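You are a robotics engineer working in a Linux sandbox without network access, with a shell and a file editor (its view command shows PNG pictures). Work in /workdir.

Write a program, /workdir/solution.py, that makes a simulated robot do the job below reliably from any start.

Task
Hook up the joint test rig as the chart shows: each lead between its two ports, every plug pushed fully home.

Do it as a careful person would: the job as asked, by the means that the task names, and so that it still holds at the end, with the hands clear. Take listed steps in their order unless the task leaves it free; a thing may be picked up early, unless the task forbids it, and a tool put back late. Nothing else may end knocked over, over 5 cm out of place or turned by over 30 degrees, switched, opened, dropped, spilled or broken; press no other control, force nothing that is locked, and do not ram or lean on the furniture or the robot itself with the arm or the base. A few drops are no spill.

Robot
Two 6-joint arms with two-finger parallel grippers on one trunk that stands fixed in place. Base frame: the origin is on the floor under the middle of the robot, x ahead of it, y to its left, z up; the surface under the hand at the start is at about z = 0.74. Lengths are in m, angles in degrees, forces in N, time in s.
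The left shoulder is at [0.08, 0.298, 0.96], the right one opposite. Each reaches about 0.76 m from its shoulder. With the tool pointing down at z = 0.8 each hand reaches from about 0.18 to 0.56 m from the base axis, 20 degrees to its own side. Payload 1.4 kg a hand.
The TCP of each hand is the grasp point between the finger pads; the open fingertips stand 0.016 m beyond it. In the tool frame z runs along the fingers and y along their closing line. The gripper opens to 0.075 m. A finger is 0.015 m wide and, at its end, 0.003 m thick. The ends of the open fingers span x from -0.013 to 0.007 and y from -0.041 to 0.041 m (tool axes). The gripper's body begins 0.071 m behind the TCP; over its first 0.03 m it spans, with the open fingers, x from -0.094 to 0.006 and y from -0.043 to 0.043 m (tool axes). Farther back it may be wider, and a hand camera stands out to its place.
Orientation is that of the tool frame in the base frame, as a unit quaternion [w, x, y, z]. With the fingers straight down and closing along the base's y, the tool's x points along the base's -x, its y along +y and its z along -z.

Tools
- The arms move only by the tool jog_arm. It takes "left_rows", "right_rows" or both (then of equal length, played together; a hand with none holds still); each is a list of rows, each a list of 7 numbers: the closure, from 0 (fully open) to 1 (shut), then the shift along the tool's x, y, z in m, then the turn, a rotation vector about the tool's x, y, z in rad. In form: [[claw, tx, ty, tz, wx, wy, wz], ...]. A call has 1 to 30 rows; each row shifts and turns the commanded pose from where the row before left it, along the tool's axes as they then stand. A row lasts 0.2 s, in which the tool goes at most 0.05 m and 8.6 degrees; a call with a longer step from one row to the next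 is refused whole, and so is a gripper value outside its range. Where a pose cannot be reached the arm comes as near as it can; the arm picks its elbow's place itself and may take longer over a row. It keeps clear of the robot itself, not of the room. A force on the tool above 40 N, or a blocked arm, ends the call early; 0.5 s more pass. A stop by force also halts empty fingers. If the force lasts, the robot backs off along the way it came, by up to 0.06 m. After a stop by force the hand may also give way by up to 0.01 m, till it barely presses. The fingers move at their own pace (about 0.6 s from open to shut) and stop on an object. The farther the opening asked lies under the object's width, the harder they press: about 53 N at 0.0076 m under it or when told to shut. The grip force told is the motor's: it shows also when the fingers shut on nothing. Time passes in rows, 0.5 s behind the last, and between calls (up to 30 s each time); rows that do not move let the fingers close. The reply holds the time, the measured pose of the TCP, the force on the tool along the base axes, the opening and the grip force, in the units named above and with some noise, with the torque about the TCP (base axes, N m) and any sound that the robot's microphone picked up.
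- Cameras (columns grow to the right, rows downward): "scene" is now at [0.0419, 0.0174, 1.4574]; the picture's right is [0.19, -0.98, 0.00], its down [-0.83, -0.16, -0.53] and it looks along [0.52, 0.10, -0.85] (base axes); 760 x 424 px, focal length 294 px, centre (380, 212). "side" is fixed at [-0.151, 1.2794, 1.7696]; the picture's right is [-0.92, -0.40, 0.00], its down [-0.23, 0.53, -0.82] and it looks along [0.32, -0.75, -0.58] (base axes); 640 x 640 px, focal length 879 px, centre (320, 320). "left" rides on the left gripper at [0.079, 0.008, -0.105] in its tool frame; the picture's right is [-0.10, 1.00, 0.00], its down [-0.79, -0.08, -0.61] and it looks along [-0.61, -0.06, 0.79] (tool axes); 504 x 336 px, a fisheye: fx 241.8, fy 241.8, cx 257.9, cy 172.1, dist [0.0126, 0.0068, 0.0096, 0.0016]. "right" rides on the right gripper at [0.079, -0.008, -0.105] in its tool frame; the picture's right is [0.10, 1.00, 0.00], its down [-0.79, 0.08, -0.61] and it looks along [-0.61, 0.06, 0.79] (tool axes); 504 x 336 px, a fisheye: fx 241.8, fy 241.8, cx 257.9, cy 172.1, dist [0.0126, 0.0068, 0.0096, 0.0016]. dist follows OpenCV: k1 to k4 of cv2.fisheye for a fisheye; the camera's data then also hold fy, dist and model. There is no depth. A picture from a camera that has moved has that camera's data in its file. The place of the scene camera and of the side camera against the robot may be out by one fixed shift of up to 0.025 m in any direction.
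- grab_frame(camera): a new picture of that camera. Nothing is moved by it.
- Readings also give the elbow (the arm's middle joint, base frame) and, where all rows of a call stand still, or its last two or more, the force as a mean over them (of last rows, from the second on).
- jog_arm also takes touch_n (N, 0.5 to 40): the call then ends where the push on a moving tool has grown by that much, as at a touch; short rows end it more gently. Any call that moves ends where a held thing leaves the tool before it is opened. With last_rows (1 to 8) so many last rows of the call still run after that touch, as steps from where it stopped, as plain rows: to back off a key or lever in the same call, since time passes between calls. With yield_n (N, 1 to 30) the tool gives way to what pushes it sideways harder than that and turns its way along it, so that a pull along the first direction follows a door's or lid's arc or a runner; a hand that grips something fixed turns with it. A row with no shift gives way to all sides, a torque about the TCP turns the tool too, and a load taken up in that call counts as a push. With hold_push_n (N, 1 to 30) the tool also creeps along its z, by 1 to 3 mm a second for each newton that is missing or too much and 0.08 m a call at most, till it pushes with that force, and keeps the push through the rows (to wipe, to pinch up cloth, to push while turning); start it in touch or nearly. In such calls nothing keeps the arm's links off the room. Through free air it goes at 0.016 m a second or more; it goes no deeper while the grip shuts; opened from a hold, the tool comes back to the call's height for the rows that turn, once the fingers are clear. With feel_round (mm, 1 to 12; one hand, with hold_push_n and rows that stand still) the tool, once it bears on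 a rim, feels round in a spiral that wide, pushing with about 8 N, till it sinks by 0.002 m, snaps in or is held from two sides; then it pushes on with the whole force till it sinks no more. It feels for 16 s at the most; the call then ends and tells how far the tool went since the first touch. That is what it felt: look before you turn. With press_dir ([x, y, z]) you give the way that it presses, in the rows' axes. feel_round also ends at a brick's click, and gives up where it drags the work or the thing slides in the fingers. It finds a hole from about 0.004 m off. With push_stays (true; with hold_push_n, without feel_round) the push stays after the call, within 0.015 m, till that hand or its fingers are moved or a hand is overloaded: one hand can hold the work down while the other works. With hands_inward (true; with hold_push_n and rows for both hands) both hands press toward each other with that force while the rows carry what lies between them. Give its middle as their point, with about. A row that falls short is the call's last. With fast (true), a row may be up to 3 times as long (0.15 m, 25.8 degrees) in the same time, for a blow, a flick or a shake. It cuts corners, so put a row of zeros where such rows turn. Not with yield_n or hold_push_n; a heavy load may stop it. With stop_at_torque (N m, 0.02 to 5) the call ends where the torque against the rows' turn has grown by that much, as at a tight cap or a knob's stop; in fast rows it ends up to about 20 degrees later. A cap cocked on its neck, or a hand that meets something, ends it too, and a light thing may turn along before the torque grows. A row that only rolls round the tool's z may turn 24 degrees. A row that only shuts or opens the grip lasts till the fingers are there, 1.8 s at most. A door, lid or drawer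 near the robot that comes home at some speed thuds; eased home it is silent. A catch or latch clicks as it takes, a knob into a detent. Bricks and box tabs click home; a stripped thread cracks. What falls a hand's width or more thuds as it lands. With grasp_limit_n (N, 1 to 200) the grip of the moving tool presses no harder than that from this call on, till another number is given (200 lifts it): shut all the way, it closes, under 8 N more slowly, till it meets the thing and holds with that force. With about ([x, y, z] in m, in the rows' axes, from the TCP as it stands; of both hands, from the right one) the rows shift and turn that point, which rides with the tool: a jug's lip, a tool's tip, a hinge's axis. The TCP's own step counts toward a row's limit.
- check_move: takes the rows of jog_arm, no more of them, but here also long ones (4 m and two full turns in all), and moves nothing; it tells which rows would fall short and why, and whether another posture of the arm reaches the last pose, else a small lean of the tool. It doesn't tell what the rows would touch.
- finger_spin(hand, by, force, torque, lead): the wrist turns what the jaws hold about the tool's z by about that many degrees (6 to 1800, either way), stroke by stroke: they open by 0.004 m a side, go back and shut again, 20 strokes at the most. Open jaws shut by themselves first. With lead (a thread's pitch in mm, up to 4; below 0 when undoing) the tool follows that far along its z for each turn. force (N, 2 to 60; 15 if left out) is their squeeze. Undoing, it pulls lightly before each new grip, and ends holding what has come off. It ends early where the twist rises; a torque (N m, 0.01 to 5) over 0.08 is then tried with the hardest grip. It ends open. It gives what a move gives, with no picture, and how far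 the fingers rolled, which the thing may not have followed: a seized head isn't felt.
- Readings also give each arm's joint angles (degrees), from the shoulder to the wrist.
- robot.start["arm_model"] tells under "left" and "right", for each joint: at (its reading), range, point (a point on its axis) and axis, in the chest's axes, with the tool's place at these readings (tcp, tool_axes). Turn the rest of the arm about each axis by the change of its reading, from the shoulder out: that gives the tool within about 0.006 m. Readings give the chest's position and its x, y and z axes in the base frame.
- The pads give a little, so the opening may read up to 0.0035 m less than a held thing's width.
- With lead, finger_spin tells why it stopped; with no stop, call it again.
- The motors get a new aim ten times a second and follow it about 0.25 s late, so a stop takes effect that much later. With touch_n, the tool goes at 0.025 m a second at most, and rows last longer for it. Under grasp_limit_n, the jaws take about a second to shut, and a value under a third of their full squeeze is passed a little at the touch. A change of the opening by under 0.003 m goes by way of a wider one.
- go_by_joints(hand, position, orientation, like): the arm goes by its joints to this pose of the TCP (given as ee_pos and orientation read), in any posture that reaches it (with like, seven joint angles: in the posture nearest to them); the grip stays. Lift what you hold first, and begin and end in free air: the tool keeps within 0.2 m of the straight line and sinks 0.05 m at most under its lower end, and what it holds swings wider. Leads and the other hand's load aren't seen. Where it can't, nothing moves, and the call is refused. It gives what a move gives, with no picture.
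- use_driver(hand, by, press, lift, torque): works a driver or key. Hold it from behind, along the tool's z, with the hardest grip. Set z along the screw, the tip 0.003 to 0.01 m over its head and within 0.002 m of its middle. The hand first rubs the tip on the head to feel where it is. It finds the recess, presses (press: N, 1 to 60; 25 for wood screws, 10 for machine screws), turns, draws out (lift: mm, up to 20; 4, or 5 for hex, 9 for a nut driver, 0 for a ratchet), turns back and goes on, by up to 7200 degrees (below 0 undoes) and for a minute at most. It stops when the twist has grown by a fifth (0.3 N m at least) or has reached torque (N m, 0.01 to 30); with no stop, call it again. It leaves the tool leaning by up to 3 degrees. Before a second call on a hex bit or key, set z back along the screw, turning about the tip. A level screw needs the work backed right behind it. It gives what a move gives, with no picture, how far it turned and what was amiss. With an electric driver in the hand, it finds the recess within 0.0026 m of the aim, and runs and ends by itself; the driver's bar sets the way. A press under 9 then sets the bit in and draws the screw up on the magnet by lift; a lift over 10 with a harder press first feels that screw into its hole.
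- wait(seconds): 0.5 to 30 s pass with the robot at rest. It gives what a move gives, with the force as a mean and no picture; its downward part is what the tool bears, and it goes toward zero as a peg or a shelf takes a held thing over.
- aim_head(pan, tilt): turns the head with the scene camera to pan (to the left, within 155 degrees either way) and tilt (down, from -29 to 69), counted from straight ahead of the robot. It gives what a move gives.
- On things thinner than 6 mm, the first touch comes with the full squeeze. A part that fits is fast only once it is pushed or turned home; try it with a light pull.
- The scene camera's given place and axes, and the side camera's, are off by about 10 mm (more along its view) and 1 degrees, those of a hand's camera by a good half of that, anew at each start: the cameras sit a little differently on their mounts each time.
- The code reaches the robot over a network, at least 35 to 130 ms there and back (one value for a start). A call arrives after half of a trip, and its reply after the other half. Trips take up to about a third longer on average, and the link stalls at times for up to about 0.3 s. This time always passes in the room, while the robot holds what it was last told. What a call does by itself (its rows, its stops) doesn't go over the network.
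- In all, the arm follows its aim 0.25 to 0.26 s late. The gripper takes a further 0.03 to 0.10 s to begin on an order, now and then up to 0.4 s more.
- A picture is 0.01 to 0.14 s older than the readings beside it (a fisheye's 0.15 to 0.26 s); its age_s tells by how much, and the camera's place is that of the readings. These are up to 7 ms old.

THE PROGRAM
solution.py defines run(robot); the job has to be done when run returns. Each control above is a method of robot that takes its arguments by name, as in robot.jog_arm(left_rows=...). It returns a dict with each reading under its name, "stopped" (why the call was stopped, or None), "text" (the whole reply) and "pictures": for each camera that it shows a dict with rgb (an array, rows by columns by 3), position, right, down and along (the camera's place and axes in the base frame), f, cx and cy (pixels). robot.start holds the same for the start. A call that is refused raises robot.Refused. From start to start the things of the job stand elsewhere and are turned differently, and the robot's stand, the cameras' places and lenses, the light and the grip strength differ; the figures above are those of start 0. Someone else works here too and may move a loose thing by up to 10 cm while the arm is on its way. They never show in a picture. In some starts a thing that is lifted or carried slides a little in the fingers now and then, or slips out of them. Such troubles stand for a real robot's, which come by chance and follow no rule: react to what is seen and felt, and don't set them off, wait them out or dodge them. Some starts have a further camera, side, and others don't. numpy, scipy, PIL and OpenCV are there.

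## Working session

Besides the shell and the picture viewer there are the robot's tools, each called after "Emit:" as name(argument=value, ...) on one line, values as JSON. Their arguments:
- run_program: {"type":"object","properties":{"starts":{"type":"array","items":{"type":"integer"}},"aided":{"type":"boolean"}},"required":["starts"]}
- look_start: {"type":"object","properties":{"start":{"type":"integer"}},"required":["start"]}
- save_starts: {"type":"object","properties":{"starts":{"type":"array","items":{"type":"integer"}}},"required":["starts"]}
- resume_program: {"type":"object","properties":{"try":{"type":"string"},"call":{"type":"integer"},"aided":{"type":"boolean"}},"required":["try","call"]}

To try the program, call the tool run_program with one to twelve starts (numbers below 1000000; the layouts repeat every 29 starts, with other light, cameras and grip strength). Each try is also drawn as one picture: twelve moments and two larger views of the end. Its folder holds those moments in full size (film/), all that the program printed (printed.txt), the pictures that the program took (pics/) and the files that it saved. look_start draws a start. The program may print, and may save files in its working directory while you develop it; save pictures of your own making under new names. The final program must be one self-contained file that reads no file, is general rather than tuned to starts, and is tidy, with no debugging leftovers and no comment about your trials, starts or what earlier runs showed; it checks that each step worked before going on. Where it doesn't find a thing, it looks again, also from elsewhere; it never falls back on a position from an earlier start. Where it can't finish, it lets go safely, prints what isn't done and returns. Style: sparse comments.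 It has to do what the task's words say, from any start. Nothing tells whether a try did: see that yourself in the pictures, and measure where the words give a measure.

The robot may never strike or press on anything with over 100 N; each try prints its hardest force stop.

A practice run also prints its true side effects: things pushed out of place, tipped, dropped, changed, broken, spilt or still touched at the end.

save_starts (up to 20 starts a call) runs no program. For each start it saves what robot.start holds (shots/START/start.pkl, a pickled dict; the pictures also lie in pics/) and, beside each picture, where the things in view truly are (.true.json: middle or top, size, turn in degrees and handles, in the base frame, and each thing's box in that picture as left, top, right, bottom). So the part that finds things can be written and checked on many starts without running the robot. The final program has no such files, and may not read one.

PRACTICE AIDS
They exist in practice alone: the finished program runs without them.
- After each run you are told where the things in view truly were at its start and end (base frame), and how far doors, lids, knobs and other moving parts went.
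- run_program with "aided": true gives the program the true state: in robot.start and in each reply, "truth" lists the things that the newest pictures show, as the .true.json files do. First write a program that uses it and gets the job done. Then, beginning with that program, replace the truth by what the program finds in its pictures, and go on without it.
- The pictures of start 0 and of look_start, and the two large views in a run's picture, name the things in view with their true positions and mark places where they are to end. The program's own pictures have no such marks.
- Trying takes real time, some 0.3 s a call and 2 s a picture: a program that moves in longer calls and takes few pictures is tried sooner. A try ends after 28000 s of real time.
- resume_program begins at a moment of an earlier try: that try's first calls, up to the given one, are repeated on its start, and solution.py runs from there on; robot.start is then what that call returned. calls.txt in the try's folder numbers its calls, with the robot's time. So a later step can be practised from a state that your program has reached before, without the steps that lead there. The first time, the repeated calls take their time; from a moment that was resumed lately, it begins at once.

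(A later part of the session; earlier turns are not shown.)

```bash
                plug.covariance = plug.covariance + growth * spread(3, 3, 3, 5, 8, 5)
        raise Trouble('the plug was lost from sight')

    def measure_grip(self, arm, colour, held, fresh=False):
        """The plug's pose in the hand and in the rig frame."""
        picture = arm.look(self.seated)
        view = inverse(arm.mount) @ held
        marks = Marks()
        add_border(marks, picture, colour, BLACK, view, relief_outline(inverse(view)[:3, 3]), 3)
        if fresh or len(marks.points) < 6 or np.median(np.abs(marks.errors(picture, view))) > 0.6:
            near, far = spread(0.6, 0.5, 0.7, 0.5, 2, 0.5) * (1 + 2 * fresh), spread(4, 0.5, 2.5, 0.5, 10, 0.5)
            for prior, least in ((near, 0.15), (far, 0.35)):
                found = search_plug(picture, colour, picture.camera @ view, far, self.random) if prior is far else picture.camera @ view
                fitted, _, body, relief = fit_plug(picture, colour, view, prior, inverse(picture.camera) @ found)
                note('refit', picture, colour, fitted, body=body, relief=relief, change=inverse(view) @ fitted)
                if relief > 0.7 and body > least or body > 0.6:
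                    view = fitted
                    break
            else:
                if not fresh:
                    raise Trouble('the plug has slipped')
        note('held', picture, colour, view, held=GRIPS[0].tool @ arm.mount @ view, plug=picture.camera @ view)
        return arm.mount @ view, picture.camera @ view

    # ------------------------------------------------------------ handling

    def choose_grip(self, arm, plug, cables, port, grips):
        def cost(grip):
            fits = grip.inserts and (port is None or clearance(pose(port_point(port)) @ grip.tool, ()) > 3 * MM)
            return grip_cost(arm, plug, grip, cables, self.seated) + DETOUR * (port is not None and not fits)

        grip = min(grips, key=cost)
        print('  grip', GRIPS.index(grip), round(cost(grip), 2), np.round(grip.covered(np.max(list(cables.values()), axis=0)), 2))
        if cost(grip) == np.inf:
            raise Trouble('this hand cannot get at the plug')
        return grip

    def fetch(self, arm, plug, port):
        """Takes the plug; gives the grip and the plug's pose in the hand."""
        plug.failures.append((arm, None))
        cables = self.first_sight(arm, plug)
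        grip = self.choose_grip(arm, plug, cables, port, GRIPS)
        plug.failures[-1] = arm, grip

        def goal(height):
            return raised(grip.on(plug.pose), height * MM + max(0, HALF_WIDTH - plug.middle[2]) * plug.anchored)

        # A cable along the plug's top is pushed off by coming down with shut fingers and opening them there.
        parting = not grip.tail and grip.covered(np.max(list(cables.values()), axis=0))[0] > 0.2
        arm.set_opening(3 * MM if parting else grip.opening)
        arm.move(goal(95), goal(58), speed=0.15)
        self.next_sight(arm, plug, wide=True)
        if reach_cost(arm, goal(0), self.seated) == np.inf:
            raise Trouble('the plug lies otherwise')
        arm.move(goal(24), speed=0.08)
        self.next_sight(arm, plug)
        for height in (18, 13.5, 13) if parting else (17,):
            arm.creep(goal(height))
        arm.set_opening(grip.opening)
        for height in (13, 13, 9, 6) if parting else (11, 6):
            arm.creep(goal(height))
        self.next_sight(arm, plug)
        for height in (3, 0.7, 0, 0, 0):
            arm.creep(goal(height))
            error = rotation([0, 0, -yaw_of(plug.pose)]) @ (arm.tool() - goal(0))[:3, 3]
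            print('  creep', height, error / MM)
            if height < 1 and np.all(np.abs(error) < np.array([2, 3, 1.2]) * MM):
                break
        if error[2] > 4.5 * MM:
            raise Trouble('the fingers rest on something')
        held = inverse(arm.tool()) @ plug.pose
        arm.grip(0)
        print('  width', arm.opening / MM)
        if not grip.widths[0] < arm.opening < grip.widths[1]:
            raise Trouble(f'the fingers shut to {arm.opening / MM:.1f} mm')
        nose = unit(held[:3, 0] * (1, 0, 1))
        side = np.array([0, np.sign(grip.axes[1, 1]), 0])
        return grip, pose(held[:3, 3] * (1, 0, 1), np.column_stack([nose, side, np.cross(nose, side)]))

    def carry(self, arm, held, goal, height):
        """Takes the hand to goal, with the plug passing at this height and clear of the rig."""
        first = arm.tool()
        tools = [raised(first, np.clip(height - (first @ held)[2, 3], 0, 20 * MM))]
        if (first @ held)[0, 3] > -25 * MM or clearance(tools[0], self.seated) < min(clearance(first, self.seated), 5 * MM):
            tools[0] = pose((-25 * MM, 0, 3 * MM)) @ first
        for end in (first, goal):
            x, _, z = (end @ held)[:3, 3]
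            tools.append(pose((min(0, -50 * MM - x), 0, height - z)) @ end)
        arm.move(*tools, goal, speed=0.08)

    def choose_place(self, arm, held, costs):
        """The hand's pose that lays the held plug at the cheapest of PLACES that it can reach."""
        def resting(middle, yaw):
            tool = lying(middle, yaw) @ inverse(held)
            tool = tool @ pose(axes=rotation([0, tilt_of(tool) - np.clip(tilt_of(tool), 0, 45 * DEG), 0]))
            lowest = min(apply(tool @ held, [(0, 0, 0), (-BODY_LENGTH, 0, 0)])[:, 2].min() - HALF_WIDTH,
                         apply(tool, HAND_POINTS)[:, 2].min() - 2 * MM)
            return raised(tool, -lowest)

        here = arm.tool() @ held
        best = np.inf, resting((min(body_middle(here)[0], -0.075), body_middle(here)[1], HALF_WIDTH), yaw_of(here))
        options = sorted((cost + abs(yaw) / 40, index, yaw) for index, cost in enumerate(costs) for yaw in (0, 30, -30, 60, -60, 90, -90))
        for cost, index, yaw in options[:600]:
            if cost > best[0]:
                break
            tool = resting(PLACES[index], yaw * DEG)
            best = min(best, (cost + reach_cost(arm, tool, self.seated), tool), key=lambda option: option[0])
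        return best[1]

    def lay_down(self, arm, plug, held, costs, lowest):
        tool = self.choose_place(arm, held, costs)
        print('  lay down at', fmt(tool @ held))
        height = np.interp(np.linalg.norm((tool - arm.tool())[:2, 3]), (0.04, 0.12), (lowest, 2 * lowest))
        self.carry(arm, held, raised(tool, 0.6 * lowest), height)
        arm.move(raised(tool, 4 * MM), speed=0.025)
        self.moves[plug.colour] += 1
        plug.pose, plug.failures, plug.misses = tool @ held, [], 0
        arm.grip(38 * MM)
        arm.move(raised(arm.tool(), 20 * MM), speed=0.05)
        arm.set_opening(65 * MM)

    def withdraw(self, arm):
        """Lets go of whatever the hand holds and takes the arm out of the head's view."""
        if arm.opening < 20 * MM and arm.claw > 0.97:
            arm.grip(arm.opening + 14 * MM)
        if arm.parked:
            return
        tool = arm.tool()
        arm.move(pose((-8 * MM, 0, 30 * MM)) @ tool, pose((-30 * MM, 0, max(0.17 - tool[2, 3], 0.04))) @ tool, strict=False)
        arm.park()

    def push(self, arm, held, place, forces):
        """Commands that keep the held plug level at place while it pushes with each of these forces."""
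        return [arm.pressing(pose(place) @ inverse(held), force * PUSH_WAY, place + (6 * MM, 0, 0)) for force in forces]

    def inserts(self, arm, held, port):
        tool = pose(port_point(port)) @ inverse(held)
        return 20 * DEG < tilt_of(tool) < 51 * DEG and tool[1, 1] > 0 and clearance(tool, self.seated) > 1.5 * MM and arm.ease(tool) > DEG

    def enter(self, arm, colour, held, port):
        """Gets the nose into the port, on a line along which the shoulder keeps turning one way."""
        radial = port_point(port) - arm.shoulder()
        angle = np.arctan2(radial[1], radial[0])
        way = np.array([1, -np.copysign(np.tan(max(0, 20 * DEG - abs(angle))), angle), 0])
        for offset in ENTRY_OFFSETS:
            mouth = port_point(port) + offset

            def goal(depth):
                return pose(mouth + depth * MM * way - (NOSE_LENGTH, 0, 0)) @ inverse(held)

            if not self.inserts(arm, held, port):
                raise Trouble('the plug sits askew in the fingers')
            arm.move(goal(-24), speed=0.05)
            for depth in (-18, -14, -10):
                arm.creep(goal(depth))
            held, _ = self.measure_grip(arm, colour, held)
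            for depth in (-7, -4, -2):
                arm.creep(goal(depth))
            print('  before', ((arm.tool() @ held)[:3, 3] - port_point(port)) / MM)
            arm.creep(goal(2), 0.5)
            print('  land', ((arm.tool() @ held)[:3, 3] - port_point(port)) / MM)
            arm.play([q + arm.lag for q in self.push(arm, held, mouth - (8 * MM, 0, 0), (1, 2, 3, 4, 5))])
            arm.shake(self.push(arm, held, mouth - (6 * MM, 0, 0), (5, 6, 7, 7, 7)))
            pushed, place = self.measure_grip(arm, colour, held)
            if place[0, 3] > -8.3 * MM:
                return pushed
            arm.play(self.push(arm, held, mouth - (15 * MM, 0, 0), (4, 2, 0, -1, -1, 0)))
            ray = unit(pushed[:3, 3] - arm.mount[:3, 3])
            held = pose(-np.clip(place[0, 3] + NOSE_LENGTH - 0.3 * MM, -3 * MM, 3 * MM) * ray) @ pushed
        raise Trouble('the plug does not enter')

    def push_home(self, arm, colour, held, port):
        home = port_point(port) - (1.5 * MM, 0, 0)
        arm.heard = ''
        for most in (21, 25, 30):
            arm.play(self.push(arm, held, home, np.r_[np.linspace(8, most, 5), [most] * 5, np.linspace(most, 0, 7)]))
            print('  push', most, arm.heard)
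            if 'snap' in arm.heard:
                break
        arm.play(self.push(arm, held, home, (-2, -4, -5, -5, -5, -5)))
        depth = self.measure_grip(arm, colour, held)[1][0, 3]
        if depth < (-5.5 if 'snap' in arm.heard else -2) * MM:
            arm.play(self.push(arm, held, home - (20 * MM, 0, 0), (-5, -5, -3, 0)))
            raise Trouble('the plug did not latch')
        self.seated.add(port)
        arm.play(self.push(arm, held, home, (0, 4, 8, 12, 12, 12, 8, 4, 0)))

    def handle(self, arm, plug, port, costs):
        """Puts a plug into its port; with no port given, or if that fails, lays it at the cheapest of PLACES."""
        grip, held = self.fetch(arm, plug, port)
        if port is not None and grip.inserts and self.inserts(arm, held, port):
            try:
                held, _ = self.measure_grip(arm, plug.colour, held, fresh=True)
                if np.linalg.norm(plug.pose[:3, 3] - port_point(port)) > NOSE_LENGTH:
                    height = np.interp(abs(plug.pose[1, 3] - PORTS[port]), (0.03, 0.12), (0.06, 0.1))
                    self.carry(arm, held, pose(port_point(port) - (40 * MM, 0, 0)) @ inverse(held), height)
                    held, _ = self.measure_grip(arm, plug.colour, held)
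                    held = self.enter(arm, plug.colour, held, port)
                self.push_home(arm, plug.colour, held, port)
            except Trouble as trouble:
                print('  giving up:', trouble)
                if port not in self.seated and arm.opening < 2 * MM:
                    raise
        if port in self.seated:
            self.plugs.remove(plug)
        else:
            self.lay_down(arm, plug, held, costs, (18 if grip.tail else 40) * MM)

    def step(self):
        """Does the next thing; False if there is nothing to be done."""
        scene, loose = self.survey()
        if len(loose) + len(self.seated) < len(PORTS) and self.searched != self.seated:
            self.searched = set(self.seated)
            self.search()
            return True
        step = Plan(self.reaches, scene, loose, self.seated, self.moves).next_step()
        if step is None:
            return False
        arm, plug, port, costs = step
        print(arm.side, plug.colour, port, fmt(plug.pose))
        try:
            self.handle(arm, plug, port, costs)
        except Trouble as trouble:
            print('TROUBLE', str(trouble)[:70])
        self.withdraw(arm)
        return True

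    def work(self):
        self.locate_rig()
        self.searched = None
        for _ in range(30):
            if len(self.seated) == len(PORTS):
                self.inspect()
                if len(self.seated) == len(PORTS):
                    break
            if not self.step():
                break
        self.survey()
        print('seated', len(self.seated), 'missing', set(PORTS) - self.seated)


def run(robot):
    Job(robot).work()
E
python - <<'E'
p='/workdir/src/e_arm.py'; s=open(p).read()
s=s.replace("        self.heard = ''\n        self.note(robot.start)","        self.heard = ''\n        self.parked = False\n        self.note(robot.start)")
s=s.replace("        self.command, self.aim, self.lag = goal, self.q, np.zeros(6)\n","        self.command, self.aim, self.lag = goal, self.q, np.zeros(6)\n        self.parked = True\n")
s=s.replace('''        """Sends joint commands, one to a row."""
        rows = []''','''        """Sends joint commands, one to a row."""
        self.parked = False
        rows = []''')
s=s.replace('''    def ease(self, tool):''','''    def shoulder(self):
        return apply(inverse(self.tracker.rig()), self.chain.points[0])

    def ease(self, tool):''')
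s=s.replace("def path(self, goal, speed):","def path(self, goal, speed, strict):").replace("if miss > 2 * MM:\n            raise Trouble('out of reach')","if strict and miss > 2 * MM:\n            raise Trouble('out of reach')")
s=s.replace("def move(self, *goals, speed=0.15):","def move(self, *goals, speed=0.15, strict=True):").replace("self.path(goal, speed):","self.path(goal, speed, strict):")
open(p,'w').write(s)
p='/workdir/src/a_base.py'; s=open(p).read()
s=s.replace("import itertools\n","import functools\nimport itertools\n")
open(p,'w').write(s)
E
cat > t18.py <<'E'
from show import *
class R: pass
def fmt(T): return ''
def note(*a,**k): pass
import lib; lib.note=note; lib.fmt=fmt
def setup(run,k=0):
    L=logof(run); r=R(); r.start=start(int(run.split('_')[1])%29); j=Job(r); e=L[k]
    d=dict(e['data']); d['rgb']=cv2.imdecode(d['rgb'],1)
    r.grab_frame=lambda camera: dict(pictures=dict(scene=d))
    j.head=e['camera']; j.seated=set(e['seated'])
    for a in j.arms: a.tracker=Tracker(a.chain,flat_pose(0,0,0,0)); a.tracker.state=[e for e in L if e['side']==a.side][1]['state'].copy(); j.reaches[a]=Reach(a)
    return j
if __name__=='__main__':
  for run in sys.argv[1:]:
    t=time.time(); j=setup(run); t1=time.time(); scene,loose=j.survey(); t2=time.time()
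    print(run,' '.join(f'{p.colour}{(p.middle[:2]/MM).round().astype(int).tolist()}' for p in loose))
    P=Plan(j.reaches,scene,loose,j.seated,j.moves); s=P.next_step(); t3=time.time()
    print('  ',s[0].side,s[1].colour,(s[1].middle[:2]/MM).round(),s[2],PLACES[np.argmin(s[3])][:2]/MM,np.round([t1-t,t2-t1,t3-t2],1))
    order=P.rest(frozenset())[1]
    for i,(c,_) in enumerate(order):
        for p in loose:
            if p.colour==c:
                w=P.waiting(p,order[:i]); st=P.staying(p,order[:i])
                if st>0: print('      ',c,(p.middle[:2]/MM).round(),'stay %.1f move %.1f'%(st,w.min()),PLACES[np.argmin(w)][:2]/MM)
E
python t18.py 016_0 016_5 016_6 016_9 016_16
```

```text
016_0 orange[-167, 69] orange[-154, -11] green[-118, -169] green[-125, -90] grey[-152, 211] grey[-170, 290] yellow[-56, -252] yellow[-97, -320] blue[-92, 6] blue[-49, 76]
  order 10.1 green* orange* yellow blue* grey*
   left blue [-49.  76.] None [-235.   10.] [12.5  3.1  5.7]
       blue [-49.  76.] stay 10.8 move 2.2 [-235.   10.]
       grey [-152.  211.] stay 2.3 move 1.3 [-150.  240.]
016_5 orange[-59, 159] orange[-78, 87] green[-147, -175] green[-93, -113] grey[-123, 247] grey[-157, 303] yellow[-63, -225] yellow[-69, -304] blue[-92, -39] blue[-109, 28]
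  order 8.3 orange grey* green* yellow* blue*
   left grey [-123.  247.] None [-100.  210.] [15.3  2.8  4.8]
       grey [-123.  247.] stay 3.7 move 1.8 [-100.  210.]
       blue [-92. -39.] stay 3.6 move 1.4 [-150.  -50.]
       blue [-109.   28.] stay 4.3 move 1.3 [-150.   20.]
016_6 orange[-172, 167] orange[-138, 98] green[-60, -92] green[-58, -11] grey[-124, 276] grey[-123, 189] yellow[-69, -339] yellow[-99, -267] blue[-88, 39] blue[-54, 96]
  order 11.7 yellow* blue* grey* orange green*
   right green [-60. -92.] None [-150.  -60.] [15.2  3.3  4.9]
       orange [-138.   98.] stay 3.7 move 1.5 [-180.   20.]
       green [-60. -92.] stay 11.3 move 1.4 [-150.  -60.]
       green [-58. -11.] stay 6.0 move 1.3 [-125.  -20.]
016_9 orange[-76, 177] orange[-59, 98] green[-56, -87] green[-83, -163] grey[-193, 224] grey[-169, 134] yellow[-151, -198] yellow[-140, -123] blue[-78, 43] blue[-129, -24]
  order 9.6 grey* orange green* yellow* blue*
   left orange [-76. 177.] None [-100.  260.] [12.9  3.7  5.3]
       orange [-76. 177.] stay 6.0 move 1.3 [-100.  260.]
       orange [-59.  98.] stay 0.8 move 2.0 [-180.   40.]
       blue [-78.  43.] stay 10.1 move 1.3 [-150.   30.]
016_16 orange[-100, 138] orange[-142, 92] green[-126, -95] green[-160, -24] grey[-74, 220] grey[-90, 282] yellow[-53, -278] yellow[-38, -356] blue[-58, -86] blue[-56, -6]
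  order 6.6 blue* orange grey* green* yellow*
   right yellow [ -53. -278.] None [-125. -320.] [15.   3.2  4. ]
       grey [-74. 220.] stay 0.7 move 1.6 [-180.  280.]
       grey [-90. 282.] stay 2.4 move 1.1 [-100.  310.]
       yellow [ -53. -278.] stay 6.7 move 1.3 [-125. -320.]
```

```bash
cd /workdir && cat mk.sh && wc -l src/*.py dev_head.py && cat src/a_base.py src/b_rig.py
```

```text
cd /workdir; cat src/*.py dev_head.py $1 > solution.py; python -m py_compile solution.py; date
  193 src/a_base.py
  185 src/b_rig.py
   60 src/c_fingers.py
  229 src/d_plugs.py
  245 src/e_arm.py
   79 src/f_grips.py
  191 src/g_plan.py
  457 src/h_job.py
   40 dev_head.py
 1679 total
"""Hooks up the joint test rig: five leads, ten plugs, guided by the hand cameras."""
import functools
import itertools

import cv2
import numpy as np
from scipy.spatial.transform import Rotation

MM = 0.001
DEG = np.pi / 180
TABLE_Z = 0.74


# ---------------------------------------------------------------- geometry

def rotation(vector):
    return Rotation.from_rotvec(vector).as_matrix()


def rotation_vector(matrix):
    return Rotation.from_matrix(matrix).as_rotvec()


def pose(position=(0, 0, 0), axes=np.eye(3)):
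    result = np.eye(4)
    result[:3, :3], result[:3, 3] = axes, position
    return result


def flat_pose(x, y, z, yaw):
    return pose((x, y, z), rotation([0, 0, yaw]))


def small_pose(step):
    return pose(step[:3], rotation(step[3:]))


def small_poses(steps):
    result = np.tile(np.eye(4), (len(steps), 1, 1))
    result[:, :3, :3], result[:, :3, 3] = Rotation.from_rotvec(steps[:, 3:]).as_matrix(), steps[:, :3]
    return result


def pose_step(T):
    return np.r_[T[:3, 3], rotation_vector(T[:3, :3])]


def inverse(T):
    return pose(-T[:3, :3].T @ T[:3, 3], T[:3, :3].T)


def apply(T, points):
    return np.asarray(points) @ T[:3, :3].T + T[:3, 3]


def unit(vectors):
    return vectors / np.maximum(np.linalg.norm(vectors, axis=-1, keepdims=True), 1e-12)


def yaw_of(T):
    return np.arctan2(T[1, 0], T[0, 0])


def wrap(angle):
    return (angle + np.pi) % (2 * np.pi) - np.pi


def along_line(a, b, spacing, margin=0.0):
    """Points on a segment, and its direction at each."""
    a, b = np.array(a, float), np.array(b, float)
    length = np.linalg.norm(b - a)
    count = max(2, int((length - 2 * margin) / spacing) + 1)
    way = (b - a) / length
    return a + np.linspace(margin, length - margin, count)[:, None] * way, np.tile(way, (count, 1))


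# ---------------------------------------------------------------- pictures

class Picture:
    def __init__(self, data):
        self.raw = data['rgb']
        self.rgb = cv2.GaussianBlur(self.raw.astype(np.float32), (0, 0), 0.6)
        self.soft = np.log(cv2.GaussianBlur(self.rgb, (0, 0), 1.2) + 20)
        self.height, self.width = self.raw.shape[:2]
        self.focal = np.array([data['f'], data.get('fy', data['f'])])
        self.centre = np.array([data['cx'], data['cy']]) - 0.5
        self.dist = data.get('dist') if data.get('model') == 'fisheye' else None
        axes = np.column_stack([data['right'], data['down'], data['along']])
        self.given = pose(data['position'], Rotation.from_matrix(axes).as_matrix())
        self.free = np.zeros((self.height, self.width), np.uint8)
        self.free[2:-2, 2:-2] = 1
        if self.dist is not None:
            rows, columns = np.indices(self.free.shape)
            self.free[np.hypot(columns - self.centre[0], rows - self.centre[1]) > 1.06 * self.focal[0]] = 0

    def _bend(self, angle):
        return angle * np.polyval([*self.dist[::-1], 1], angle * angle)

    def project(self, points):
        """Pixels of points given in the camera's frame."""
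        if self.dist is None:
            return self.centre + self.focal * points[..., :2] / np.maximum(points[..., 2:], 1e-3)
        radius = np.maximum(np.hypot(points[..., 0], points[..., 1]), 1e-9)
        scale = self._bend(np.arctan2(radius, points[..., 2])) / radius
        return self.centre + self.focal * points[..., :2] * scale[..., None]

    def rays(self, pixels):
        flat = (np.asarray(pixels) - self.centre) / self.focal
        if self.dist is None:
            return unit(np.concatenate([flat, np.ones_like(flat[..., :1])], -1))
        radius = np.maximum(np.linalg.norm(flat, axis=-1, keepdims=True), 1e-9)
        table = np.linspace(0, 1.5, 600)
        angle = np.interp(radius, self._bend(table), table)
        return np.concatenate([flat / radius * np.sin(angle), np.cos(angle)], -1)

    def sample(self, pixels, image=None, mode=cv2.INTER_LINEAR):
        image = self.rgb if image is None else image
        flat = np.clip(pixels, -9, 9999).reshape(-1, 2).astype(np.float32)
        padded = np.zeros((-(-max(len(flat), 1) // 256) * 256, 2), np.float32)
        padded[:len(flat)] = flat
        values = cv2.remap(image, padded.reshape(-1, 256, 2), None, mode)
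        return values.reshape(-1, *image.shape[2:])[:len(flat)].reshape(pixels.shape[:-1] + image.shape[2:])

    def is_free(self, pixels):
        return self.sample(pixels, self.free, cv2.INTER_NEAREST) > 0

    def normals(self, points, ways):
        """Pixels of edge points, and the edges' normals in the picture."""
        pixels = self.project(points)
        way = unit(self.project(points + 1e-4 * ways) - pixels)
        return pixels, np.column_stack([way[:, 1], -way[:, 0]])

    def seek_edges(self, pixels, normals, contrast, reach):
        """Offsets along the normals to the best edge, and its strength.

        contrast is the expected change of colour along each normal; zero accepts any."""
        offsets = np.arange(-reach - 1, reach + 1.1, 0.5)
        across = np.column_stack([-normals[:, 1], normals[:, 0]])
        line = pixels[:, None] + offsets[:, None] * normals[:, None]
        colour = sum(self.sample(line + k * across[:, None]) for k in (-1, 0, 1)) / 3
        change = (colour[:, 3:] - colour[:, :-3]) / (colour.mean(1, keepdims=True) + 20)
        offsets = (offsets[3:] + offsets[:-3]) / 2
        known = np.any(contrast != 0, axis=1)[:, None]
        strength = np.where(known, np.einsum('nsc,nc->ns', change, unit(contrast)), np.linalg.norm(change, axis=2))
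        peaks = np.zeros_like(strength)
        inner = strength[:, 1:-1]
        peaks[:, 1:-1] = np.where((inner >= strength[:, :-2]) & (inner > strength[:, 2:]), np.maximum(inner, 0), 0)
        best = np.clip(np.argmax(peaks * np.exp(-0.5 * (offsets / reach) ** 2), axis=1), 1, len(offsets) - 2)
        rows = np.arange(len(best))
        a, b, c = strength[rows, best - 1], strength[rows, best], strength[rows, best + 1]
        shift = np.clip(0.5 * (a - c) / np.minimum(a - 2 * b + c, -1e-6), -1, 1)
        return offsets[best] + 0.5 * shift, peaks[rows, best] * self.is_free(pixels)


class Marks:
    """Model points, each with the line in the picture on which it was found."""

    def __init__(self):
        self.points, self.pixels, self.normals = np.zeros((0, 3)), np.zeros((0, 2)), np.zeros((0, 2))
        self.sigmas = np.zeros(0)
        self.sought = 0

    def add(self, points, pixels, normals, sigma):
        self.points = np.vstack([self.points, points])
        self.pixels = np.vstack([self.pixels, pixels])
        self.normals = np.vstack([self.normals, normals])
        self.sigmas = np.r_[self.sigmas, np.broadcast_to(sigma, len(points))]

    def add_edges(self, picture, T, points, ways, contrast, reach, sigma, least=0.04):
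        pixels, normals = picture.normals(apply(T, points), ways @ T[:3, :3].T)
        offsets, strength = picture.seek_edges(pixels, normals, contrast, reach)
        keep = strength > least
        sigmas = sigma * (1 + least / np.maximum(strength, least))
        self.add(points[keep], (pixels + offsets[:, None] * normals)[keep], normals[keep], sigmas[keep])

    def errors(self, picture, T):
        return np.sum((picture.project(apply(T, self.points)) - self.pixels) * self.normals, axis=1)

    def solve(self, picture, model, x, prior, cutoff, swell=0.0):
        """Robust fit of x, where model(x) is the model's pose in the camera and x has the covariance prior.

        All marks may share one offset along their normals, of about swell pixels."""
        information = np.linalg.inv(prior)
        total = information
        for _ in range(3):
            error = self.errors(picture, model(x))
            slope = np.column_stack([(self.errors(picture, model(x + step)) - error) / 1e-5
                                     for step in 1e-5 * np.eye(len(x))])
            weight = np.clip(1 - (error / cutoff) ** 2, 0, 1) ** 2 / self.sigmas ** 2
            weighted = slope.T * weight - np.outer(slope.T @ weight, weight) * swell ** 2 / (1 + swell ** 2 * weight.sum())
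            total = information + weighted @ slope
            x = x - np.linalg.solve(total, weighted @ error + information @ x)
        return x, np.linalg.inv(total)


# ---------------------------------------------------------------- the rig
# Rig frame: origin at the foot of the drive's face, x into the rig, y to the left, z up.

PORT_Z, FOOT_Z = 35 * MM, 1.7 * MM
PORTS = {'MOTOR': 0.265, 'ENCODER': 0.22, 'BRAKE': 0.175, 'X1': 0.088, 'X2': 0.044, 'X3': 0.0,
         'X4': -0.044, 'X5': -0.088, 'STOP': -0.1802, 'SUPPLY': -0.281}
CHART = {'orange': ('X1', 'MOTOR'), 'green': ('X2', 'ENCODER'), 'grey': ('X3', 'BRAKE'),
         'yellow': ('X4', 'STOP'), 'blue': ('X5', 'SUPPLY')}
LEAD_OF = {port: colour for colour, ports in CHART.items() for port in ports}
HOLES = {'orange': (6.0, 6.0), 'green': (6.5, 4.5), 'grey': (4.5, 4.5), 'yellow': (4.5, 4.5), 'blue': (4.5, 4.5)}
LABEL_OFFSET = np.array([0, 3.5, 20.2]) * MM

# Units as (middle y, width, depth, height, colour).
UNITS = [(0.22, 0.143, 0.080, 0.0637, (165, 162, 158)), (0.0, 0.227, 0.080, 0.0632, (42, 44, 48)),
         (-0.18, 0.066, 0.066, 0.0638, (150, 122, 25)), (-0.2805, 0.079, 0.078, 0.0697, (105, 113, 118))]
MAT_COLOUR = (86, 105, 115)
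BUTTON = np.array([0.034, -0.18, 0.084])

# What the hands keep clear of, as boxes (lowest corner, highest corner): units, motor, fins, button, chart.
BULK = [((0, y - width / 2, 0), (depth, y + width / 2, height)) for y, width, depth, height, _ in UNITS] + [
    ((0.008, 0.17, 0), (0.075, 0.275, 0.125)), ((0.025, -0.11, 0), (0.08, 0.11, 0.082)),
    ((0.005, -0.21, 0), (0.06, -0.15, 0.098)), ((0.11, -0.5, 0), (0.3, 0.5, 0.3))]


def port_point(name):
    return np.array([0, PORTS[name], PORT_Z])


def rig_edges():
    points, ways = [], []
    for y, width, depth, height, _ in UNITS:
        left, right = y + width / 2, y - width / 2
        lines = [((0, left, FOOT_Z), (0, right, FOOT_Z))]
        for side in (left, right):
            corners = [(0, side, FOOT_Z), (0, side, height), (depth, side, height), (depth, side, FOOT_Z)]
            lines += zip(corners, corners[1:] + corners[:1])
        for a, b in lines:
            p, w = along_line(a, b, 5 * MM, 5 * MM)
            points.append(p)
            ways.append(w)
    return np.vstack(points), np.vstack(ways)


RIG_EDGES = rig_edges()


def cast_on_rig(origin, rays):
    """Index of the unit that each ray meets first (len(UNITS) for none), and how far it goes."""
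    found, nearest = np.full(len(rays), len(UNITS)), np.full(len(rays), np.inf)
    rays = np.where(np.abs(rays) < 1e-9, 1e-9, rays)
    for index, (y, width, depth, height, _) in enumerate(UNITS):
        a = (np.array([0, y - width / 2, FOOT_Z]) - origin) / rays
        b = (np.array([depth, y + width / 2, height]) - origin) / rays
        enter, leave = np.minimum(a, b).max(1), np.maximum(a, b).min(1)
        hit = (enter < leave) & (enter > 0) & (enter < nearest)
        found[hit], nearest[hit] = index, enter[hit]
    return found, nearest


def rig_outline(picture, camera):
    """The rig's edges that show a change of colour from this camera pose."""
    points, ways = RIG_EDGES
    T = inverse(camera)
    pixels, normals = picture.normals(apply(T, points), ways @ T[:3, :3].T)
    sides = [cast_on_rig(camera[:3, 3], picture.rays(pixels + k * normals) @ camera[:3, :3].T) for k in (-1.5, 1.5)]
    distance = np.linalg.norm(points - camera[:3, 3], axis=1)
    keep = (sides[0][0] != sides[1][0]) & (np.minimum(sides[0][1], sides[1][1]) > distance - 8 * MM)
    colours = np.log(np.array([u[4] for u in UNITS] + [MAT_COLOUR]) + 20.0)
    return points[keep], ways[keep], (colours[sides[1][0]] - colours[sides[0][0]])[keep]


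def face_pattern(kind, name, y, z):
    """Brightness of a port or of its label's X, at offsets in mm from its middle."""
    if kind == 'label':
        stroke = np.minimum(np.abs(y * 0.8 - z * 0.6), np.abs(y * 0.8 + z * 0.6))
        return np.clip(1.3 - stroke, 0, 1) * np.clip(4.6 - np.abs(z), 0, 1)
    half_width, half_height = HOLES[LEAD_OF[name]]
    if half_width == half_height:
        outside = np.hypot(y, z) - half_width
    else:
        outside = np.maximum(np.abs(y) - half_width, np.abs(z) - half_height)
    if name.startswith('X'):
        return np.exp(-0.5 * ((outside - 0.4) / 0.6) ** 2) - 0.3 * np.clip(-outside, 0, 1)
    return np.clip(outside + 0.5, 0, 1)


def seek_on_face(picture, camera, kind, name, reach):
    """Finds a port or a label within reach (pixels) of its expected place: (model point, found point, match)."""
    middle = port_point(name) + (LABEL_OFFSET if kind == 'label' else 0)
    T = inverse(camera)
    probe = picture.project(apply(T, middle + np.array([[0, 0, 0], [0, MM, 0], [0, 0, MM]])))
    scale = np.linalg.norm(probe[1:] - probe[0], axis=1)
    if scale.min() < 0.3:
        return None
    half = np.array([4.5, 6.0]) if kind == 'label' else np.array(HOLES[LEAD_OF[name]]) + 3
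    size, margin = np.round(2 * half).astype(int), np.ceil(2 * reach / scale).astype(int) + 1
    y, z = np.meshgrid(*[np.arange(-n, n + 1) / 2 for n in size + margin])
    pixels = picture.project(apply(T, middle + MM * np.stack([0 * y, y, z], -1)))
    inner = (slice(margin[1], -margin[1]), slice(margin[0], -margin[0]))
    if picture.is_free(pixels[inner]).mean() < 0.9:
        return None
    pattern = face_pattern(kind, name, y, z).astype(np.float32)
    pattern = cv2.GaussianBlur(pattern, (0, 0), sigmaX=1.8 / scale[0], sigmaY=1.8 / scale[1])[inner]
    match = cv2.matchTemplate(picture.sample(pixels).mean(2), pattern, cv2.TM_CCOEFF_NORMED)
    row, column = np.unravel_index(np.argmax(match), match.shape)
    if not (0 < row < match.shape[0] - 1 and 0 < column < match.shape[1] - 1):
        return None
    shift = [(a - c) / min(2 * (a - 2 * b + c), -1e-9)
             for a, b, c in (match[row, column - 1:column + 2], match[row - 1:row + 2, column])]
    offset = (np.array([column, row]) + shift - margin) / 2
    return middle, middle + MM * np.r_[0, offset], match[row, column]


def rig_marks(picture, camera, taken, reach):
    marks = Marks()
    T = inverse(camera)
    points, ways, contrast = rig_outline(picture, camera)
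    marks.add_edges(picture, T, points, ways, contrast, reach, 2.0)
    marks.sought = 0.45 * picture.is_free(picture.project(apply(T, points))).sum()
    features = [('port', name) for name in PORTS if name not in taken]
    features += [('label', name) for name in PORTS if name.startswith('X')]
    for kind, name in features:
        found = seek_on_face(picture, camera, kind, name, reach)
        if found and found[2] > 0.65:
            sigma = 0.3 if kind == 'port' else 0.5
            marks.add([found[0]] * 2, [picture.project(apply(T, found[1]))] * 2, np.eye(2), sigma)
            marks.sought += 2 / sigma
    return marks


def score_rig(picture, cameras, width=2.5):
    """How well the rig's outline fits under each of several like camera poses."""
    points, ways, contrast = rig_outline(picture, cameras[0])
    T = inverse(cameras[0])
    _, normals = picture.normals(apply(T, points), ways @ T[:3, :3].T)
    pixels = picture.project((points - cameras[:, None, :3, 3]) @ cameras[:, :3, :3])
    change = np.subtract(*[picture.sample(pixels + k * normals, picture.soft) for k in (width, -width)])
    size = np.linalg.norm(contrast, axis=1)
    fit = 1 - np.linalg.norm(change - 0.8 * contrast, axis=2) / (0.8 * size)
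    upright = np.where(np.abs(ways[:, 1]) < 0.5, 1.0, 0.5)
    return (np.clip(fit, 0, 1) * np.minimum(size, 1) * upright * picture.is_free(pixels)).sum(1)


def search_rig(picture, camera, prior, random):
    """A coarse change of the camera's pose, drawn from the covariance prior, under which the rig fits."""
    best = np.zeros((15, 6))
    for scale, count, width in ((1.3, 140, 8), (0.5, 60, 6), (0.3, 50, 4), (0.15, 40, 3), (0.08, 30, 2.5)):
        steps = np.repeat(best, count, axis=0) + scale * random.multivariate_normal(np.zeros(6), prior, 15 * count)
        steps = np.vstack([best, steps])
        best = steps[np.argsort(-score_rig(picture, camera @ small_poses(steps), width))[:15]]
    return best[0]


def fit_rig(picture, camera, prior, x, taken=()):
    """Refines x, a change of the camera's pose in its own axes: (share of the rig that fits, x, its covariance)."""
    def model(step):
        return inverse(camera @ small_pose(step))

    for reach, cutoff in ((8, 10.0), (6, 7.0), (4, 4.0), (2.5, 2.0), (2, 1.5)):
        marks = rig_marks(picture, camera @ small_pose(x), taken, reach)
        x, covariance = marks.solve(picture, model, x, prior, cutoff)
    good = np.abs(marks.errors(picture, model(x))) < 1.2
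    return np.sum(good / marks.sigmas) / max(marks.sought, 40), x, covariance


def find_rig(picture):
    """The rig's pose in the base frame from a head picture, starting from its red button; None if not seen."""
    red, green, blue = np.moveaxis(picture.rgb, 2, 0)
    count, _, stats, middles = cv2.connectedComponentsWithStats(
        ((red > 1.7 * green + 10) & (red > 1.7 * blue + 10)).astype(np.uint8))
    best = (0, None)
    shifts = small_poses(np.array([(x, y, 0, 0, 0, 0) for x in range(-15, 16, 5) for y in (-5, 0, 5)]) * MM)
    for index in np.argsort(-stats[1:, cv2.CC_STAT_AREA])[:10] + 1:
        ray = picture.given[:3, :3] @ picture.rays(middles[index])
        if ray[2] > -0.2:
            continue
        button = picture.given[:3, 3] + ray * (TABLE_Z + BUTTON[2] - picture.given[2, 3]) / ray[2]
        for yaw in np.arange(-40, 41, 2) * DEG:
            rigs = flat_pose(*(button - rotation([0, 0, yaw]) @ BUTTON), yaw) @ shifts
            scores = score_rig(picture, np.linalg.inv(rigs) @ picture.given)
            if scores.max() > best[0]:
                best = (scores.max(), rigs[np.argmax(scores)])
    return best[1] if best[0] > 15 else None
```

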